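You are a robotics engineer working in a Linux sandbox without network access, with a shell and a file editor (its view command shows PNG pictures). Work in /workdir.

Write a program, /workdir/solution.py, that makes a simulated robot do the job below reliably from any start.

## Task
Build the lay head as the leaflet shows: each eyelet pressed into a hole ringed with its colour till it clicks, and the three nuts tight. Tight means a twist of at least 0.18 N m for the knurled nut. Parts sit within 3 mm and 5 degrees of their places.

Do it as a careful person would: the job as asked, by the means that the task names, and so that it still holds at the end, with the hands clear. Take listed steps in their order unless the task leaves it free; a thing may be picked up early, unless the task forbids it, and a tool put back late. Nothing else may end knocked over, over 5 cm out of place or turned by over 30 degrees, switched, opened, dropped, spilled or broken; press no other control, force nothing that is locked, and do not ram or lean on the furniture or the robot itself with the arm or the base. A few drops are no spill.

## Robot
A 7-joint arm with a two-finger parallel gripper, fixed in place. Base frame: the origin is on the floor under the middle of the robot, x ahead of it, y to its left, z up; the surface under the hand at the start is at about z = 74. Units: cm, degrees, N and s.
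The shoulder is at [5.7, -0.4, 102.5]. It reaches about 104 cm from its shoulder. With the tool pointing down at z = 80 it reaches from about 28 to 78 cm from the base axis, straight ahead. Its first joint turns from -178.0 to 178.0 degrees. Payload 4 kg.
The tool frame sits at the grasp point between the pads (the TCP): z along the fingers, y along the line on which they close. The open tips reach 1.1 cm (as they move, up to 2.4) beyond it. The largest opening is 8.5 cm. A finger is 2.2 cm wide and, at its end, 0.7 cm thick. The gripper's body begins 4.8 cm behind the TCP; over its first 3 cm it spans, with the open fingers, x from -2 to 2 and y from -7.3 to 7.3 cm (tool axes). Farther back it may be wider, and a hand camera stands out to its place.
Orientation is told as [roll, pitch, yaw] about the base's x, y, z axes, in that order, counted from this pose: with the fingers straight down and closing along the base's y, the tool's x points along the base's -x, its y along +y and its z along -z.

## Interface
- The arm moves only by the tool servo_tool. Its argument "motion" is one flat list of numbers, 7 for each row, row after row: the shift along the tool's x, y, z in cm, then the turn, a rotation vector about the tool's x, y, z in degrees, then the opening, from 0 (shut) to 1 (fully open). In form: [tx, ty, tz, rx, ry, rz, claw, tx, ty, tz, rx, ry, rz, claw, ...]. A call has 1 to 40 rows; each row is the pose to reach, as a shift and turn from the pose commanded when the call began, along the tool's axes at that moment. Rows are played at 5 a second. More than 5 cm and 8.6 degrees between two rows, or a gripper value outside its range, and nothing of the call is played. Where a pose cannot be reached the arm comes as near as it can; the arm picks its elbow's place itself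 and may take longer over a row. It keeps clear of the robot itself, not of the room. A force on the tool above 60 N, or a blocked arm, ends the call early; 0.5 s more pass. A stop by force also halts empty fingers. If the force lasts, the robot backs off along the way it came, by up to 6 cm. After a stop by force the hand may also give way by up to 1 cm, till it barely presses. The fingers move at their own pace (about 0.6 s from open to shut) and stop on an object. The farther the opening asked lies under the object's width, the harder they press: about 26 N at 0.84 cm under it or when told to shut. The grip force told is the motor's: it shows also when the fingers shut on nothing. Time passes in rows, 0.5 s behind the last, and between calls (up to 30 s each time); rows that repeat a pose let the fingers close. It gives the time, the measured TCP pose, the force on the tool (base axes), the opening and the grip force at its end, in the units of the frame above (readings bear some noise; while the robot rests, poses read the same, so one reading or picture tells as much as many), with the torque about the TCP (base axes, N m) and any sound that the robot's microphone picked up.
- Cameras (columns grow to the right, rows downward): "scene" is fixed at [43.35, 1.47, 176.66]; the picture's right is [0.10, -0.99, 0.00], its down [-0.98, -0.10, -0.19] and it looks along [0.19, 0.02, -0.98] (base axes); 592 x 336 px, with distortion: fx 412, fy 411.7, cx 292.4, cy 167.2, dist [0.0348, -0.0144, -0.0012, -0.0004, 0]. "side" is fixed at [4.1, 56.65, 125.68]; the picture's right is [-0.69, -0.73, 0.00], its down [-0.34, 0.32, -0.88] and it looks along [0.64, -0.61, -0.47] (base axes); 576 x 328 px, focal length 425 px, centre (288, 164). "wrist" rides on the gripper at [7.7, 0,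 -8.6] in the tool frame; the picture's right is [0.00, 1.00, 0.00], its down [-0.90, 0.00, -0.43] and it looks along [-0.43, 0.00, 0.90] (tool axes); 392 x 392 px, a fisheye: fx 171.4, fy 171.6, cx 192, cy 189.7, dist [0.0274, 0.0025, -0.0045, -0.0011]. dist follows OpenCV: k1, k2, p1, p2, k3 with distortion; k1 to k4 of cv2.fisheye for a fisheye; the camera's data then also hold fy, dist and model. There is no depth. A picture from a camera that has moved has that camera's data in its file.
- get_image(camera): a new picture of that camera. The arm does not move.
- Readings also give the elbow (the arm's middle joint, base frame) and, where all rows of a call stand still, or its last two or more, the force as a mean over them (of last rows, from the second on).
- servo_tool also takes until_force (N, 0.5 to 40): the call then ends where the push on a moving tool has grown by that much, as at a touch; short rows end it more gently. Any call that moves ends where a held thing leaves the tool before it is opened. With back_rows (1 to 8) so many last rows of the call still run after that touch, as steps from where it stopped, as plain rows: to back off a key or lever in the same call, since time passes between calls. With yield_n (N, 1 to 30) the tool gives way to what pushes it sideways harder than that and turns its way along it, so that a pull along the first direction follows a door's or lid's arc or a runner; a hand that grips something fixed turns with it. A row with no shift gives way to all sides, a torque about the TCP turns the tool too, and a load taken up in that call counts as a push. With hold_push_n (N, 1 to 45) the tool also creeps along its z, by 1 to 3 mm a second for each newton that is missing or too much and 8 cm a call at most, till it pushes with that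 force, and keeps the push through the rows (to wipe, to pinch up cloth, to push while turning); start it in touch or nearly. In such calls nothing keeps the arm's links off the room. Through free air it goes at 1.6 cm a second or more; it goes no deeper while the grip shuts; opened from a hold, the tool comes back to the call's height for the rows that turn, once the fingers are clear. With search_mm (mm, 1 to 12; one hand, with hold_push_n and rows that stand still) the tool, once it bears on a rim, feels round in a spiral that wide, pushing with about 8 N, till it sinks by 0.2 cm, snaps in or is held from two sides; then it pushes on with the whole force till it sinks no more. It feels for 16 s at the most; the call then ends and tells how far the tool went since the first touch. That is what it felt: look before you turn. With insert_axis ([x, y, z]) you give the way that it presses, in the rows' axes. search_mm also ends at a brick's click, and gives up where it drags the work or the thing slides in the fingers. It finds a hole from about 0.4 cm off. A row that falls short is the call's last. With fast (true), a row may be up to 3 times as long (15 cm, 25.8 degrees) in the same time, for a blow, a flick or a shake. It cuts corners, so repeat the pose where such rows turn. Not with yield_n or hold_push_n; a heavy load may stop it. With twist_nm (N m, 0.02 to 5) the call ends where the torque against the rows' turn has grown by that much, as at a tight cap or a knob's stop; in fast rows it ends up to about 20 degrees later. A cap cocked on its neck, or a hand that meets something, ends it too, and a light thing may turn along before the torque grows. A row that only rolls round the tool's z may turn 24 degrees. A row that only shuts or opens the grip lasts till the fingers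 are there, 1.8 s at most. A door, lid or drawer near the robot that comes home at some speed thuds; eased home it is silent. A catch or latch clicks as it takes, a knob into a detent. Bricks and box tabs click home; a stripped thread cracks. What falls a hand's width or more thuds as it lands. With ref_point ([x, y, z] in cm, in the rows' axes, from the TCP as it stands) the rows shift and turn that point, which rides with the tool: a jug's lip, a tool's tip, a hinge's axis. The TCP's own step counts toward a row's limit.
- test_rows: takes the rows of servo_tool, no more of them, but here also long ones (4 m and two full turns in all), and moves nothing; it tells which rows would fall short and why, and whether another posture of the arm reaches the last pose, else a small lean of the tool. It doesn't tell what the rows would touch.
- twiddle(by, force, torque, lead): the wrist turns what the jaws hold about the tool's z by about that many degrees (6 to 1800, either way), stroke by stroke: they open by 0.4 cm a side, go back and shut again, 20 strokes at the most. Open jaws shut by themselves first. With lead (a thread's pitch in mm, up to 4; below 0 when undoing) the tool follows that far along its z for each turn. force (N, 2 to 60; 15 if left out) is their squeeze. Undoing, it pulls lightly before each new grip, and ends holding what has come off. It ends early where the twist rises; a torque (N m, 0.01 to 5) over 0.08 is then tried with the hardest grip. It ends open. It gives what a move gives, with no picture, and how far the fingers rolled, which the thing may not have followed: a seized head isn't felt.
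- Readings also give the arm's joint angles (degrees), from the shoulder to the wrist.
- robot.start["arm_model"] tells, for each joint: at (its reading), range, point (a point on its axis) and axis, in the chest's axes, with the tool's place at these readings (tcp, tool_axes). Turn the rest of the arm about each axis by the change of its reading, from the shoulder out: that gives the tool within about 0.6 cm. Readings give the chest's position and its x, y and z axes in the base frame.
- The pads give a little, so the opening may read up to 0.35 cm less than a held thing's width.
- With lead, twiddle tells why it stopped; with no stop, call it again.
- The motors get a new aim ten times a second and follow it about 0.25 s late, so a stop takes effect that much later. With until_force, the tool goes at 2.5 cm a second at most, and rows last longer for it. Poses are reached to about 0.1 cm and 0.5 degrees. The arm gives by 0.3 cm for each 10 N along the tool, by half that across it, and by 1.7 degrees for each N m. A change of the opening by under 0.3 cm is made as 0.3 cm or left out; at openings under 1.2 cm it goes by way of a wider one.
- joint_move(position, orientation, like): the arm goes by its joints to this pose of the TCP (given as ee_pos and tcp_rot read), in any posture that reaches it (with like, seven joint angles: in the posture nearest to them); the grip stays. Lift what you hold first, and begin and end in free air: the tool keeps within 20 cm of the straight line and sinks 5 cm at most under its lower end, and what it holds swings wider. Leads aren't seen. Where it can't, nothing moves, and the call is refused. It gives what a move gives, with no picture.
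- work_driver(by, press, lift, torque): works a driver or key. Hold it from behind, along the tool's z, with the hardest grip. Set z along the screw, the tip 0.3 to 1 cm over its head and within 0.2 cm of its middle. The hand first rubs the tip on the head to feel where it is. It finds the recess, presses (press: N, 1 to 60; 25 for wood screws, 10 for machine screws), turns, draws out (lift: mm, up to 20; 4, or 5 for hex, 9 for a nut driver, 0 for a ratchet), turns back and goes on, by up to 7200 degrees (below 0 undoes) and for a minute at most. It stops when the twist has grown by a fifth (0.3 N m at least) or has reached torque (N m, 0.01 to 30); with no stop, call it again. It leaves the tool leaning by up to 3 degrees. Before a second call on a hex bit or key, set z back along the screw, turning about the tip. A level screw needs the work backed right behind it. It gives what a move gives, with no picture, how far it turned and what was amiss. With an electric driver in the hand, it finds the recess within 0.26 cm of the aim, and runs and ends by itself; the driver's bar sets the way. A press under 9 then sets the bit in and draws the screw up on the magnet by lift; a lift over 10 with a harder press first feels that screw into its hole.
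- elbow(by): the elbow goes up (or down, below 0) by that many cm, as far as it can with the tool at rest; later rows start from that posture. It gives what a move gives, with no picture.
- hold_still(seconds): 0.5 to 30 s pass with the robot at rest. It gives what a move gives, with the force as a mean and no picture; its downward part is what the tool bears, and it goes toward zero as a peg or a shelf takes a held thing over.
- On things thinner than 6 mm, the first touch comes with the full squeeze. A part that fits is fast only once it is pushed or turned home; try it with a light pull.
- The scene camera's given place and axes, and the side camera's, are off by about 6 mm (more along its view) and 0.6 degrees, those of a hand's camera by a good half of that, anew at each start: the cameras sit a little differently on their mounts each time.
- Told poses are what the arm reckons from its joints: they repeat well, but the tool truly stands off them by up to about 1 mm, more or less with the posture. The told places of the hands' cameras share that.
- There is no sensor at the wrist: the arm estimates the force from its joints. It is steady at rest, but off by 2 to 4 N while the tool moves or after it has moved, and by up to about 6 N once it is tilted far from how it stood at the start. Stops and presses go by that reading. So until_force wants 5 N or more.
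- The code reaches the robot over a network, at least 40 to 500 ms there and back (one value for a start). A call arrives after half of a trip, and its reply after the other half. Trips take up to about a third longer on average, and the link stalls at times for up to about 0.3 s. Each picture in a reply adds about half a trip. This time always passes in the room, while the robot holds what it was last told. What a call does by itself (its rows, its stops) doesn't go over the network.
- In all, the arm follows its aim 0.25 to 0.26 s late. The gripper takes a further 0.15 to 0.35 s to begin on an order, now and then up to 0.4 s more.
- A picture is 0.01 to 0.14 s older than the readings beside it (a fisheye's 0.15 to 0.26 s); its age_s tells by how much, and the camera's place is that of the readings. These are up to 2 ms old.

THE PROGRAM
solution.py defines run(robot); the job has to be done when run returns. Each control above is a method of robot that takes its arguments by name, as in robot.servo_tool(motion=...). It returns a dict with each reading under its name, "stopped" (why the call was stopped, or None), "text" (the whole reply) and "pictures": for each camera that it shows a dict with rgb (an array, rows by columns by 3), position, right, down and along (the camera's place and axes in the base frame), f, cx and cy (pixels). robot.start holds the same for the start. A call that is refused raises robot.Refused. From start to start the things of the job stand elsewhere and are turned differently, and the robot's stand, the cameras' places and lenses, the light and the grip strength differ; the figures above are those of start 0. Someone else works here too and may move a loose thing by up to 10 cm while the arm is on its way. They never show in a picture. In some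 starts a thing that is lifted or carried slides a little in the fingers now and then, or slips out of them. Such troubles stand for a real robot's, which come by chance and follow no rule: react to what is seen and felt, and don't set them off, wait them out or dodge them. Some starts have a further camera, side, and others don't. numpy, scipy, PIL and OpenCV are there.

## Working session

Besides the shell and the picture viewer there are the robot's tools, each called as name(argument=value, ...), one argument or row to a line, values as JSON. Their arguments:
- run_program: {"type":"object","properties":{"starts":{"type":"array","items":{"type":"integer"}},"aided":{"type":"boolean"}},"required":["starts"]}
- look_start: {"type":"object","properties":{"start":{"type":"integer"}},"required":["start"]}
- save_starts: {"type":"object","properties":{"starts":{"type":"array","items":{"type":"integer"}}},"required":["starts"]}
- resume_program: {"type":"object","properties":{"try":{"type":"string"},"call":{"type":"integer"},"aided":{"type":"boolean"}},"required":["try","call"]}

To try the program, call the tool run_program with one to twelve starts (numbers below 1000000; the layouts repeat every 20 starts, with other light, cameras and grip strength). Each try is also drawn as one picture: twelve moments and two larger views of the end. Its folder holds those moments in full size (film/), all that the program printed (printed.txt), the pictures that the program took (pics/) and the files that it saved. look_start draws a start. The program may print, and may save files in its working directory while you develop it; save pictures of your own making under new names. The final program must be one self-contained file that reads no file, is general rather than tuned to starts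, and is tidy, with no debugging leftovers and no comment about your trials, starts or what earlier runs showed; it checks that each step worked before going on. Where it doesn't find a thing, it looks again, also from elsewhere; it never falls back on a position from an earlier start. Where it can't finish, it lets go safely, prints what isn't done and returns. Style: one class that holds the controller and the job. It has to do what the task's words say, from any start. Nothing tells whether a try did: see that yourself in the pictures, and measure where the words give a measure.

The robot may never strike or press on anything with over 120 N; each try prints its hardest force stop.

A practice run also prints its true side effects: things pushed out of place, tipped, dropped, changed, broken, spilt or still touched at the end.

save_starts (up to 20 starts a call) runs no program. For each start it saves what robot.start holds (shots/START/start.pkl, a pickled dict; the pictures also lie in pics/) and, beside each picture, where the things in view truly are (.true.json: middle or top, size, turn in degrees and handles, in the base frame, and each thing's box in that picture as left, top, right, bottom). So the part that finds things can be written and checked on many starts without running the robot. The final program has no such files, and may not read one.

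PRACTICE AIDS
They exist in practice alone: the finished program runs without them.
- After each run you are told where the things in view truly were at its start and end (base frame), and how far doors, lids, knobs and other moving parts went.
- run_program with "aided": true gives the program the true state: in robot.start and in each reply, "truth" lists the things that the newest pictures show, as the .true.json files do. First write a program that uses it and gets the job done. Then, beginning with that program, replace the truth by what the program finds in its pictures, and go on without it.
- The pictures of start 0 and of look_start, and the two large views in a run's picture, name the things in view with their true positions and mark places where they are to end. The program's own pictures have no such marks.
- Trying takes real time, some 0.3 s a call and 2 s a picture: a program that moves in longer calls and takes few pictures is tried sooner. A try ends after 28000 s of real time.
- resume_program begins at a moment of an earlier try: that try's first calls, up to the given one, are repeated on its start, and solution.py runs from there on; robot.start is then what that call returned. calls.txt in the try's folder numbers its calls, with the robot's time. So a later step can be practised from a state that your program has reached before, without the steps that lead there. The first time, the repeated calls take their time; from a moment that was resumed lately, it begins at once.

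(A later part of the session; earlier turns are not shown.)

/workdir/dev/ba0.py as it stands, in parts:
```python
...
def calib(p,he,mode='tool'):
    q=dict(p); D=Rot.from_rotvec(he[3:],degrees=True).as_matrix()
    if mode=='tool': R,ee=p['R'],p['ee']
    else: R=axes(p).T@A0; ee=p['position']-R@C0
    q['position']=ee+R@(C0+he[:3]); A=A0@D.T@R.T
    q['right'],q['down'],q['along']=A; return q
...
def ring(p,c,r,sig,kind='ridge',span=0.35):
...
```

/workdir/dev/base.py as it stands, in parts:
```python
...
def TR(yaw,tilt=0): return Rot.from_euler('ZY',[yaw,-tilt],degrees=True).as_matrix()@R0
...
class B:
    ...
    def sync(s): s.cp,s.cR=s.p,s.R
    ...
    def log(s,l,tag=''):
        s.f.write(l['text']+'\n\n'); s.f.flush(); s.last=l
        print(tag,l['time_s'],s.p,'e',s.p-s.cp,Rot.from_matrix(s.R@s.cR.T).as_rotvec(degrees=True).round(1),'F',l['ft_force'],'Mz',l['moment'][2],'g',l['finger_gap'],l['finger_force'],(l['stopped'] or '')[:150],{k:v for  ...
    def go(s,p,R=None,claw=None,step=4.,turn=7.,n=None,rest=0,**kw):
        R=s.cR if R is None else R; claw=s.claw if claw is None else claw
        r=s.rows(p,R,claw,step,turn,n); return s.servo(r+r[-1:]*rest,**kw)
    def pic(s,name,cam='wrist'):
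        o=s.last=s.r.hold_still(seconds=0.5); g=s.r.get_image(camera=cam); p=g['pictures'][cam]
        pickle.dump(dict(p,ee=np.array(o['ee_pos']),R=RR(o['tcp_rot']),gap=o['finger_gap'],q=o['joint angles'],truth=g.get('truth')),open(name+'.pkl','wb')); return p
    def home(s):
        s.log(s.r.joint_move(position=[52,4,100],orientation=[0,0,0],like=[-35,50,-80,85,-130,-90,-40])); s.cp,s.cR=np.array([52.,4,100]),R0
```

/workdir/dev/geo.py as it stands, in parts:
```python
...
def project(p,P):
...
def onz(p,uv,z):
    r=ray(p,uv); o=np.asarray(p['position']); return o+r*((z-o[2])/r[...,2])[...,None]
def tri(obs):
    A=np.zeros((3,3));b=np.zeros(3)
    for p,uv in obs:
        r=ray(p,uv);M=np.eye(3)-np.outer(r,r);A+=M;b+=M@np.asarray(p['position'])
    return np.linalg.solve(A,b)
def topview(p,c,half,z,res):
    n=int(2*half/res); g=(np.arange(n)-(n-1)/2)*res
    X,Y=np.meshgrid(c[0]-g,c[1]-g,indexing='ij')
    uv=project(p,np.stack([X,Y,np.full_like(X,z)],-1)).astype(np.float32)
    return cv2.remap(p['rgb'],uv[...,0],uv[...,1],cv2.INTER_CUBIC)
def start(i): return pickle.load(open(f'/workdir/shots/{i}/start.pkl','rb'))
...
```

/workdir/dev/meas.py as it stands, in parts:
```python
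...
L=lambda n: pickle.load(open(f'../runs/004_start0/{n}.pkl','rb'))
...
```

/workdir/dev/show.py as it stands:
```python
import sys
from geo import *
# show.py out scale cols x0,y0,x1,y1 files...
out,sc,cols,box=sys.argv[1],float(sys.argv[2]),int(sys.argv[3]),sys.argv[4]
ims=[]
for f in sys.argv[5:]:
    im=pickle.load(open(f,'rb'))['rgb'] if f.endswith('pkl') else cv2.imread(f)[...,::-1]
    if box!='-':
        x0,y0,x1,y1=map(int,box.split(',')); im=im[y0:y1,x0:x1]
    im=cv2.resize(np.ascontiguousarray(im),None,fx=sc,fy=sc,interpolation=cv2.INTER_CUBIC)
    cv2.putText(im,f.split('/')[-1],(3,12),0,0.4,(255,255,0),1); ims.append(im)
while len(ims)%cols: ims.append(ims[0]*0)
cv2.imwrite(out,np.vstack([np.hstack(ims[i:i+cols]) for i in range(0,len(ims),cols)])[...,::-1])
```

View /tmp/a.png

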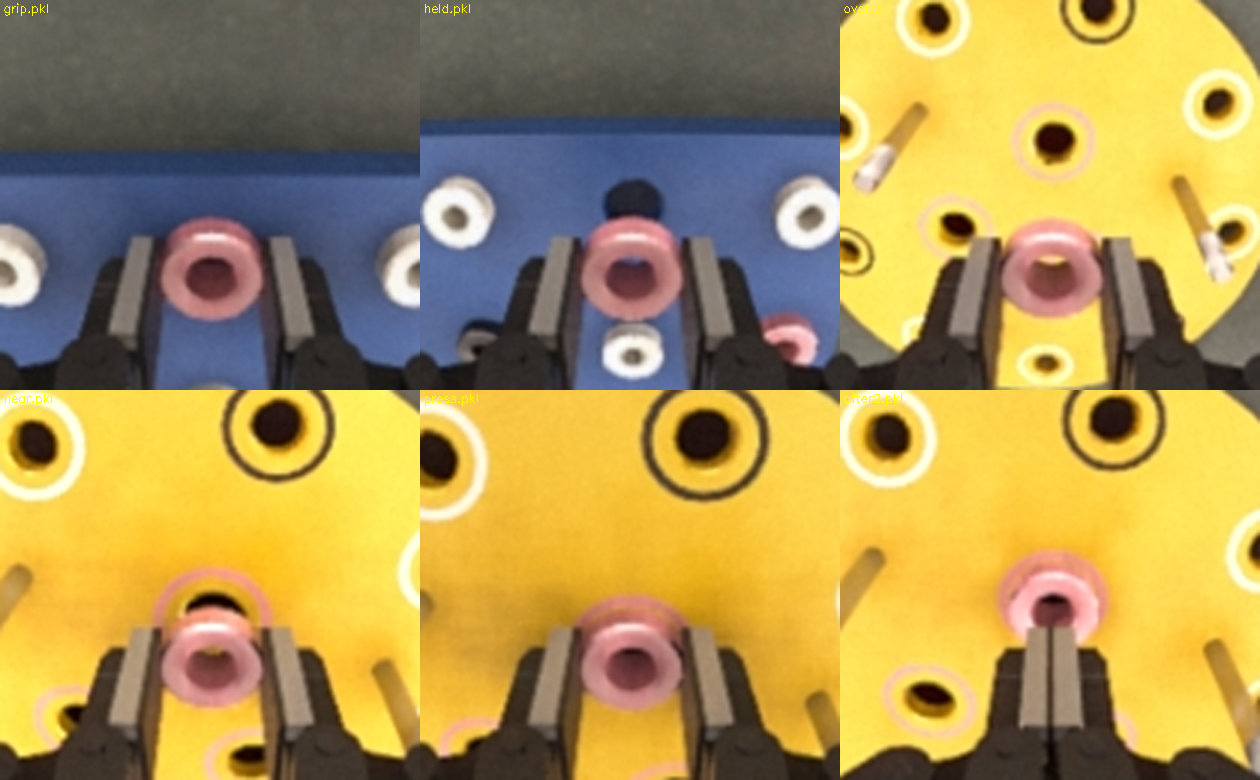

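```bash
cd /workdir; sed -i "s/if k not in SKIP}/if k not in SKIP and not k.startswith('stopped')}/; s/(l\['stopped'\] or '')\[:150\]/(l['stopped'] or '').replace('the force on the tool changed by as much as was asked; the commanded pose now lies on the row\\\\'s line, as far along as the tool got','TOUCH')/" dev/base.py
cat dev/base.py > solution.py; cat >> solution.py <<'E'
def run(robot):
    b=B(robot); b.home()
    C=np.array([63.35,4.57]); yaw=-16.7
    S=[C+6.4*np.array([np.cos(a),np.sin(a)]) for a in np.radians(yaw+np.array([0,120,240]))]
    for k,(y,s) in enumerate(zip((-13.5,-20,-26.5),S)):
        b.go([61.98,y,89.2],TR(0),0.4); b.go([61.98,y,84]); b.go([61.98,y,80.2],step=0.5,until_force=6); b.go(b.cp,claw=0,rest=3,tag='grip')
        b.go(b.cp+[0,0,4],step=1); b.go(b.cp+[0,0,5]); b.go([*s,89.2],tag='over'); b.pic(f'sp{k}')
        b.go([*s,81.3],step=0.3,until_force=7,tag='down'); b.pic(f'spd{k}')
        b.go(b.cp,claw=0.35,rest=2); b.go([*s,89.2])
    c=np.array([74.68,-20.1]); R=TR(-1,12)
    def at(xy,ztip,R,L): return np.r_[xy,ztip]-R[:,2]*L
    b.go(at(c,84,R,2.06),R,0.8); b.go(at(c,78,R,2.06)); b.pic('car0'); b.go(at(c,75.15,R,2.06),step=0.4,until_force=6,tag='car down'); b.go(b.cp,claw=0,rest=3,tag='grip'); b.pic('car1')
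    b.go(b.cp+[0,0,10]); b.pic('car2'); R=TR(yaw,12); b.go(at(C,85.2,R,2.06),R); b.pic('car3')
    b.go(at(C,82.1,R,2.06),step=0.2,until_force=7,tag='car set'); b.pic('car4')
    b.go(b.cp,claw=0.8,rest=2); b.go(b.cp+[0,0,6]); b.pic('car5')
    n=[55.48,-15.37]; s=S[1]
    b.go([*n,90],TR(0),0.5); b.go([*n,81]); b.go([*n,78.15],step=0.5,until_force=6);  b.go(b.cp,claw=0,rest=3,tag='grip'); b.go([*n,89]); b.pic('n0')
    b.go([*s,89]); b.pic('n1'); b.go([*s,86.8]); b.go([*s,85],step=0.15,until_force=6,tag='nut touch'); b.pic('n2')
    b.log(robot.twiddle(by=360,force=15,torque=0.25,lead=1.25),'tw'); b.sync(); b.pic('n3')
    b.log(robot.twiddle(by=1800,force=15,torque=0.25,lead=1.25),'tw'); b.sync(); b.pic('n4')
    b.log(robot.twiddle(by=1800,force=15,torque=0.25,lead=1.25),'tw'); b.sync(); b.pic('n5')
    b.claw=0.5; b.go(b.cp+[0,0,5]); b.pic('n6')
    d=[59.5,-32.48]
    b.go([*d,90],TR(0),0.65); b.go([*d,81]); b.go([*d,78.0],step=0.5,until_force=6);  b.go(b.cp,claw=0,rest=3,tag='grip'); b.go([*d,90]); b.pic('d0')
    b.go([*C,90]); b.pic('d1'); b.go([*C,88]);b.go([*C,85],step=0.2,until_force=7,tag='die touch'); b.pic('d2')
    b.go(b.cp-[0,0,1.2],step=0.2,until_force=20,tag='die press'); b.go(b.cp,claw=0.62,rest=2); b.go([*C,94]); b.pic('d3')
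    R=TR(0,45); b.go([45,4.6,94]); b.go(np.array([42,4.6,88])-R@[7.7,0,-8.6],R,1); b.pic('d4')
E
```

```text
(no output)
```

run_program(
  starts=[0],
  aided=true,
)

```text
start 0: the program ran to its end; ended at 347 s after 113 calls; force stops 0; side effects: none; picture: runs/006_start0/film.png
truly, at the start (base frame, cm): lay plate middle [63.4, 4.6, 78.4], turned -107.0 degrees; die carrier middle [74.7, -20.1, 75.1], turned -91.0 degrees; closing die middle [59.5, -32.5, 75.4], turned -90.0 degrees; long spacer middle [62.0, -13.5, 77.3], turned -90.0 degrees; long spacer middle [62.0, -20.0, 77.3], turned -90.0 degrees; long spacer middle [62.0, -26.5, 77.3], turned -90.0 degrees; pink eyelet middle [58.5, 34.8, 75.6], turned -90.0 degrees; pink eyelet middle [64.1, 40.2, 75.6], turned -90.0 degrees; pink eyelet middle [58.5, 24.0, 75.6], turned -90.0 degrees; black eyelet middle [64.1, 29.4, 75.6], turned -90.0 degrees; white eyelet middle [69.7, 34.8, 75.6], turned -90.0 degrees; white eyelet middle [58.5, 40.2, 75.6], turned -90.0 degrees; black eyelet middle [69.7, 24.0, 75.6], turned -90.0 degrees; white eyelet middle [58.5, 29.4, 75.6], turned -90.0 degrees; white eyelet middle [64.1, 34.8, 75.6], turned -90.0 degrees; black eyelet middle [69.7, 40.2, 75.6], turned -90.0 degrees
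truly, at the end (base frame, cm): lay plate middle [63.4, 4.6, 78.4], turned -107.0 degrees; die carrier middle [61.6, 5.1, 77.3], turned -107.0 degrees; closing die middle [65.1, 4.1, 78.4], turned -89.0 degrees; long spacer middle [69.5, 2.7, 78.7], turned -90.0 degrees; long spacer middle [61.8, 10.8, 78.7], turned -90.0 degrees; long spacer middle [58.8, 0.2, 78.7], turned -90.0 degrees; pink eyelet middle [58.5, 34.8, 75.6], turned -90.0 degrees; pink eyelet middle [64.1, 40.2, 75.6], turned -90.0 degrees; pink eyelet middle [58.5, 24.0, 75.6], turned -90.0 degrees; black eyelet middle [64.1, 29.4, 75.6], turned -90.0 degrees; white eyelet middle [69.7, 34.8, 75.6], turned -90.0 degrees; white eyelet middle [58.5, 40.2, 75.6], turned -90.0 degrees; black eyelet middle [69.7, 24.0, 75.6], turned -90.0 degrees; white eyelet middle [58.5, 29.4, 75.6], turned -90.0 degrees; white eyelet middle [64.1, 34.8, 75.6], turned -90.0 degrees; black eyelet middle [69.7, 40.2, 75.6], turned -90.0 degrees
```

```bash
cd /workdir; grep -v "^ " runs/006_start0/short.log
```

```text
grip 24.2 [ 61.94 -13.48  80.24] e [-0.04  0.02  0.04] [-0.1  0.   0. ] F [1.5, -1.0, 1.6] Mz 0.01 g 1.58 25.8  {'mean force': [1.5, -0.91, 1.76]}
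over 28.4 [69.45  2.73 89.18] e [-0.03 -0.   -0.02] [-0.1  0.   0. ] F [1.4, 0.9, -1.0] Mz 0.03 g 1.58 25.7  
down 35.6 [69.48  2.74 81.63] e [-0.    0.01  0.33] [-0.1 -0.1 -0. ] F [0.1, 0.7, 4.3] Mz 0.13 g 1.58 25.7  
grip 48.9 [ 62.01 -20.01  80.22] e [ 0.03 -0.01  0.02] [-0.1  0.   0. ] F [1.4, 0.9, 0.3] Mz -0.12 g 1.58 25.9  {'mean force': [1.45, 0.87, 0.32]}
over 53.4 [61.9  10.75 89.19] e [ 0.02 -0.05 -0.01] [-0.2  0.  -0.1] F [1.2, 0.6, -0.5] Mz -0.16 g 1.58 25.7  
down 60.6 [61.87 10.82 81.61] e [-0.01  0.02  0.31] [-0.1  0.  -0.1] F [-0.7, 0.1, 5.5] Mz -0.11 g 1.58 25.9  
grip 74.4 [ 61.95 -26.52  80.21] e [-0.03 -0.02  0.01] [-0.1  0.1  0. ] F [1.8, 1.1, 0.2] Mz -0.1 g 1.58 25.8  {'mean force': [1.74, 1.04, 0.09]}
over 78.8 [58.67  0.21 89.22] e [-0.02  0.03  0.02] [-0.2  0.  -0.1] F [2.7, 0.0, -0.1] Mz -0.03 g 1.58 25.8  
down 85.9 [58.73  0.21 81.61] e [0.04 0.03 0.31] [-0.1  0.   0. ] F [0.9, 1.1, 4.9] Mz -0.03 g 1.58 26.0  
car down 98.0 [ 74.3  -20.09  77.23] e [0.05 0.   0.07] [ 0.   0.1 -0.2] F [0.7, 1.3, 1.2] Mz -0.13 g 6.8 0.1  
grip 100.0 [ 74.29 -20.09  77.23] e [0.04 0.   0.07] [ 0.   0.1 -0.2] F [0.8, 1.5, 1.2] Mz -0.13 g 5.08 25.7  {'mean force': [0.7, 1.4, 1.18]}
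car set 111.3 [62.99  4.68 84.18] e [ 0.05 -0.01  0.07] [-0.1  0.2 -0. ] F [1.5, 1.4, 0.7] Mz -0.11 g 5.05 25.3  
grip 124.5 [ 55.48 -15.39  78.21] e [ 0.   -0.02  0.06] [-0.   0.1  0. ] F [1.3, 1.0, 0.1] Mz -0.05 g 2.71 25.8  {'mean force': [1.35, 1.24, 0.18]}
nut touch 134.0 [61.87 10.8  86.14] e [-0.01  0.    1.14] [ 0.1 -0.2  0. ] F [1.9, 0.3, 0.1] Mz -0.05 g 2.71 26.0 stopped in row 6: TOUCH 
tw 167.9 [61.85 10.8  85.97] e [-0.02  0.   -0.17] [-0.2  0.1  0.3] F [1.2, 0.8, -2.2] Mz -0.01 g 4.12 0.0  {'mean force': [1.17, 0.85, -2.22], 'fingers rolled': 360.0, 'strokes': 4}
tw 231.1 [61.83 10.77 85.67] e [-0.02 -0.03 -0.3 ] [   0.4    0.5 -140.1] F [0.1, 1.3, 0.2] Mz -0.08 g 4.12 0.1  {'mean force': [-0.04, 1.1, 0.21], 'fingers rolled': 860.0, 'strokes': 6}
tw 311.9 [61.86 10.77 85.49] e [ 0.03  0.   -0.18] [  1.2  -0.8 115.8] F [1.1, 1.7, -1.0] Mz -0.09 g 4.09 0.0 the twist at the wrist rose to the torque asked for {'mean force': [0.99, 1.7, -1.01], 'fingers rolled': 810.0, 'strokes': 7}
grip 323.0 [ 59.59 -32.49  77.96] e [ 0.09 -0.01 -0.04] [ 0.  -0.  -0.1] F [1.2, 0.5, -1.9] Mz -0.12 g 3.99 25.9  {'mean force': [1.1, 0.49, -1.76]}
die touch 333.8 [63.37  4.6  84.93] e [ 0.02  0.03 -0.07] [ 0.   0.1 -0.1] F [1.9, -0.1, -2.7] Mz 0.01 g 3.99 25.5  
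die press 337.0 [63.42  4.62 83.81] e [0.07 0.05 0.01] [ 0.  0. -0.] F [1.8, -0.8, -2.9] Mz -0.06 g 3.99 25.7  
```

```bash
cd /workdir/dev; R=../runs/006_start0; python3 show.py /tmp/a.png 1.6 4 92,100,292,290 $R/sp0.pkl $R/spd0.pkl $R/car[0-5].pkl $R/n[0-3].pkl; sed -n '28,46p' $R/short.log | cut -c1-200
```

```text
over 78.8 [58.67  0.21 89.22] e [-0.02  0.03  0.02] [-0.2  0.  -0.1] F [2.7, 0.0, -0.1] Mz -0.03 g 1.58 25.8  
down 85.9 [58.73  0.21 81.61] e [0.04 0.03 0.31] [-0.1  0.   0. ] F [0.9, 1.1, 4.9] Mz -0.03 g 1.58 26.0  
 89.1 [58.72  0.21 81.61] e [0.03 0.03 0.31] [-0.1  0.1  0. ] F [1.8, 1.3, 0.3] Mz -0.04 g 3.0 0.1  {'mean force': [1.84, 1.31, 0.47]}
 90.8 [58.67  0.07 89.12] e [-0.02 -0.11 -0.08] [-0.1  0.1 -0.1] F [1.0, 0.3, 0.3] Mz -0.03 g 3.0 0.1  
 93.5 [ 74.3  -20.04  86.12] e [0.05 0.05 0.11] [ 0.   0.1 -0.2] F [-0.5, 1.1, 0.4] Mz -0.05 g 6.8 0.0  
 94.7 [ 74.24 -20.07  80.1 ] e [-0.01  0.02  0.09] [ 0.   0.1 -0.2] F [0.2, 1.7, -0.3] Mz -0.1 g 6.8 0.0  
car down 98.0 [ 74.3  -20.09  77.23] e [0.05 0.   0.07] [ 0.   0.1 -0.2] F [0.7, 1.3, 1.2] Mz -0.13 g 6.8 0.1  
grip 100.0 [ 74.29 -20.09  77.23] e [0.04 0.   0.07] [ 0.   0.1 -0.2] F [0.8, 1.5, 1.2] Mz -0.13 g 5.08 25.7  {'mean force': [0.7, 1.4, 1.18]}
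 102.3 [ 74.21 -20.05  87.25] e [-0.04  0.04  0.09] [ 0.1  0.2 -0.2] F [0.3, -0.2, -1.7] Mz -0.12 g 5.08 26.2  
 106.3 [62.99  4.65 87.23] e [ 0.05 -0.04  0.02] [ 0.1  0.2 -0.1] F [2.0, 1.1, -1.6] Mz -0.18 g 5.08 25.5  
car set 111.3 [62.99  4.68 84.18] e [ 0.05 -0.01  0.07] [-0.1  0.2 -0. ] F [1.5, 1.4, 0.7] Mz -0.11 g 5.05 25.3  
 114.1 [62.95  4.66 84.07] e [ 0.01 -0.03 -0.04] [-0.1 -0.2 -0.1] F [1.1, 1.0, -0.4] Mz -0.12 g 6.83 0.1  {'mean force': [1.24, 1.17, -0.18]}
 115.2 [62.98  4.67 90.12] e [ 0.04 -0.02  0.01] [ 0.  -0.2 -0.1] F [1.1, 0.6, -1.6] Mz 0.03 g 6.83 0.1  
 119.1 [ 55.58 -15.32  89.95] e [ 0.1   0.05 -0.05] [-0.   0.2  0. ] F [1.0, -0.5, 0.9] Mz -0.13 g 4.22 0.2  
 120.3 [ 55.57 -15.31  80.96] e [ 0.09  0.06 -0.04] [-0.   0.2  0. ] F [2.7, 0.1, 1.0] Mz -0.03 g 4.22 0.1  
 122.8 [ 55.45 -15.33  78.19] e [-0.03  0.04  0.04] [-0.   0.1  0. ] F [1.2, 1.5, 0.1] Mz -0.02 g 4.22 0.1  
grip 124.5 [ 55.48 -15.39  78.21] e [ 0.   -0.02  0.06] [-0.   0.1  0. ] F [1.3, 1.0, 0.1] Mz -0.05 g 2.71 25.8  {'mean force': [1.35, 1.24, 0.18]}
 126.5 [ 55.42 -15.4   88.96] e [-0.06 -0.03 -0.04] [-0.   0.1  0. ] F [1.6, 1.0, -1.8] Mz -0.04 g 2.71 26.1  
 130.3 [61.86 10.7  88.99] e [-0.02 -0.1  -0.01] [-0.  -0.2  0. ] F [2.1, 0.4, -1.7] Mz -0.03 g 2.71 25.5  
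```

View /tmp/a.png

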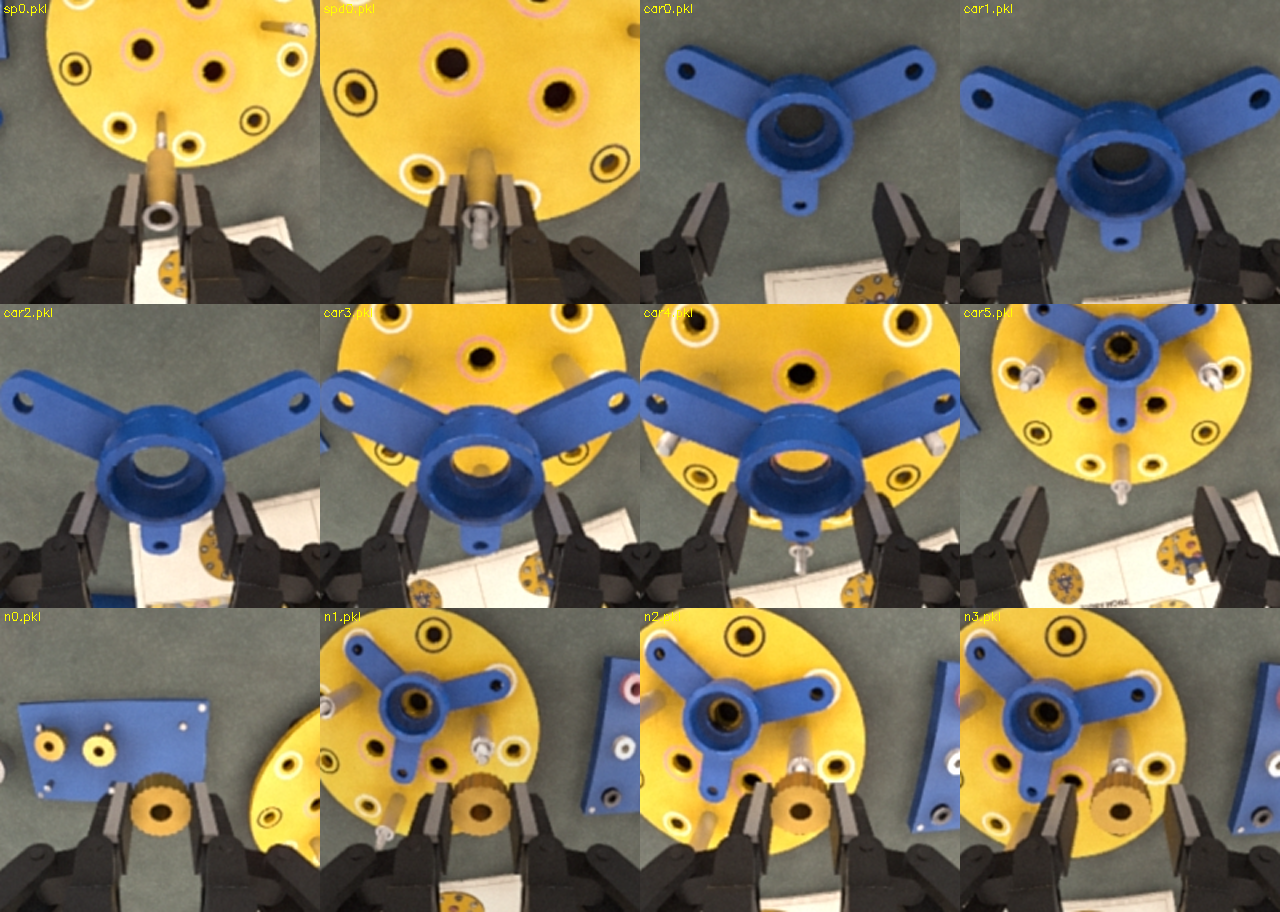

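```bash
cd /workdir/dev; python3 -c "
from meas import *
for n in ['sp0','car0','car1','car2','car5','n0','n6','d0']:
    p=pickle.load(open(f'../runs/006_start0/{n}.pkl','rb')); t=p['truth']
    print(n,[(x['name'],x['centre'],x.get('tilt')) for x in (t or []) if x['name'] in ('die carrier',)], type(t))
p=calib(pickle.load(open('../runs/006_start0/car0.pkl','rb')),he); print(onz(p,np.array([92+160/1.6,100+137/1.6]),76.2))
"; R=../runs/006_start0; python3 show.py /tmp/a.png 2 3 92,100,292,270 $R/n[3-6].pkl $R/d1.pkl $R/d4.pkl; grep -B14 -A3 "strokes" $R/text.log | grep -v "chest\|elbow\|joint" | tail -32
```

```text
sp0 [('die carrier', [74.7, -20.1, 75.1], 0)] <class 'list'>
car0 [('die carrier', [74.7, -20.1, 75.1], 0)] <class 'list'>
car1 [('die carrier', [74.7, -20.1, 75.1], 0)] <class 'list'>
car2 [('die carrier', [74.7, -20.1, 85.1], 0)] <class 'list'>
car5 [('die carrier', [61.6, 5.2, 77.3], 0)] <class 'list'>
n0 [('die carrier', [61.6, 5.2, 77.3], 0)] <class 'list'>
n6 [('die carrier', [61.6, 5.2, 77.3], 0)] <class 'list'>
d0 [('die carrier', [61.6, 5.2, 77.3], 0)] <class 'list'>
[ 72.77  -20.015  76.2  ]
ft_force: [1.2, 0.8, -2.2]
mean force: [1.17, 0.85, -2.22]
moment: [-0.03, 0.04, -0.01]
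finger_gap: 4.12
finger_force: 0.0
fingers rolled: 360.0
strokes: 4

time_s: 231.1
ee_pos: [61.83, 10.77, 85.67]
tcp_rot: [-0.4, 0.3, -139.8]
ft_force: [0.1, 1.3, 0.2]
mean force: [-0.04, 1.1, 0.21]
moment: [-0.09, 0.09, -0.08]
finger_gap: 4.12
finger_force: 0.1
fingers rolled: 860.0
strokes: 6

time_s: 311.9
ee_pos: [61.86, 10.77, 85.49]
tcp_rot: [0.4, 1.2, -24.0]
ft_force: [1.1, 1.7, -1.0]
mean force: [0.99, 1.7, -1.01]
moment: [-0.23, 0.09, -0.09]
finger_gap: 4.09
finger_force: 0.0
fingers rolled: 810.0
strokes: 7
stopped: the twist at the wrist rose to the torque asked for

time_s: 314.0
```

View /workdir/runs/006_start0/film.png

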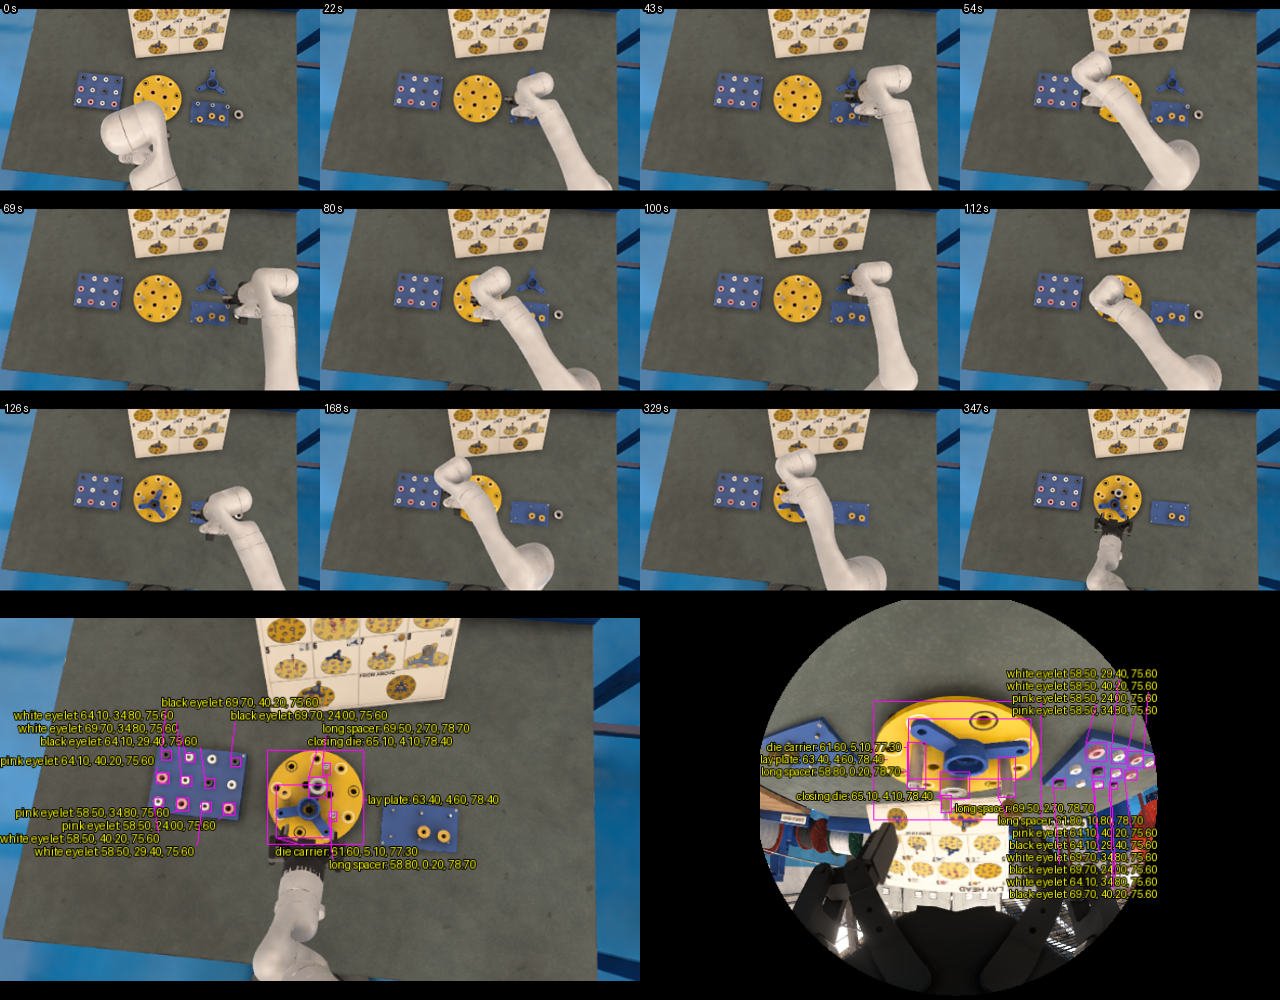

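```bash
cd /workdir/dev; cat > meas2.py <<'E'
from meas import *
L6=lambda n: pickle.load(open(f'../runs/006_start0/{n}.pkl','rb'))
he2=he+[0,0,-0.05,0,0,0]
V=[calib(L(n),he2) for n in ('nut17','nut18','nut19')]+[calib(L6('car0'),he2)]
def multi2(V,c,r,sig,span=0.2):
    c=np.array(c,float)
    for it in range(4):
        o=[ring(q,c,r,sig,'edge',span) for q in V]; obs=[(q,project(q,a[0])) for q,a in zip(V,o)]
        c=tri(obs); r=np.median([a[1] for a in o])
    print(c,round(r,3),[round(float(a[2]),2) for a in o],np.array([project(q,c)-u for q,u in obs]).std().round(2)); return c
c=multi2(V,[73.1,-20.07,76.2],2.55,[0,0,-1]); multi2(V,c,2.1,[0,0,1])
H=[multi2(V,[73.1+6.4*np.cos(np.radians(a)),-20.07+6.4*np.sin(np.radians(a)),74.8],0.45,[0,0,1]) for a in (-1,119,239)]
print(np.mean(H,0),np.linalg.norm(H-np.mean(H,0),axis=1))
multi2(V[:3],[73.1,-20.07,74.7],1.25,[0,0,1])
ims=[topview(V[0],c,8,z,0.03) for z in (74.8,76.2)]
for im in ims:
    for k in range(-8,9): cv2.line(im,(int(266+k/0.03),0),(int(266+k/0.03),10),(255,0,0))
cv2.imwrite('/tmp/a.png',np.hstack(ims)[...,::-1])
E
python3 meas2.py; python3 - <<'E'
import cv2,numpy as np,sys
sys.path.insert(0,'/workdir/dev')
from geo import *
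ims=[]
for i in (1,9,10,13):
    s=start(i); p=s['pictures']['scene' if i!=13 else 'side']; ee=np.array(s['ee_pos']); u=project(p,ee+[0,0,6])
    im=cv2.resize(cv2.getRectSubPix(p['rgb'],(160,160),(float(u[0]),float(u[1]))),None,fx=2,fy=2,interpolation=cv2.INTER_CUBIC)
    for P in (ee,s['pictures']['wrist']['position'],ee+[0,0,4.8]):
        q=(project(p,P)-u+79.5)*2+0.5; cv2.circle(im,tuple(q.astype(int)),2,(255,0,0),-1)
    ims.append(im)
a=cv2.imread('/tmp/a.png'); b=np.hstack(ims)[...,::-1]; a=np.pad(a,((0,0),(0,b.shape[1]-a.shape[1]),(0,0)))
cv2.imwrite('/tmp/a.png',np.vstack([a,b]))
E
```

```text
[ 73.051 -20.061  76.162] 2.594 [0.83, 0.85, 0.9, 0.79] 0.09
[ 73.022 -20.067  76.061] 2.055 [0.79, 0.75, 0.75, 0.69] 0.16
[ 79.44  -20.215  74.778] 0.417 [1.0, 0.94, 0.94, 0.92] 0.14
[ 69.964 -14.463  74.767] 0.433 [1.0, 1.0, 1.0, 0.98] 0.15
[ 69.738 -25.53   74.762] 0.442 [0.98, 1.0, 0.92, 1.0] 0.15
[ 73.047 -20.069  74.769] [6.394 6.399 6.385]
[ 73.112 -20.039  74.374] 1.261 [0.69, 0.54, 0.75] 0.28
```

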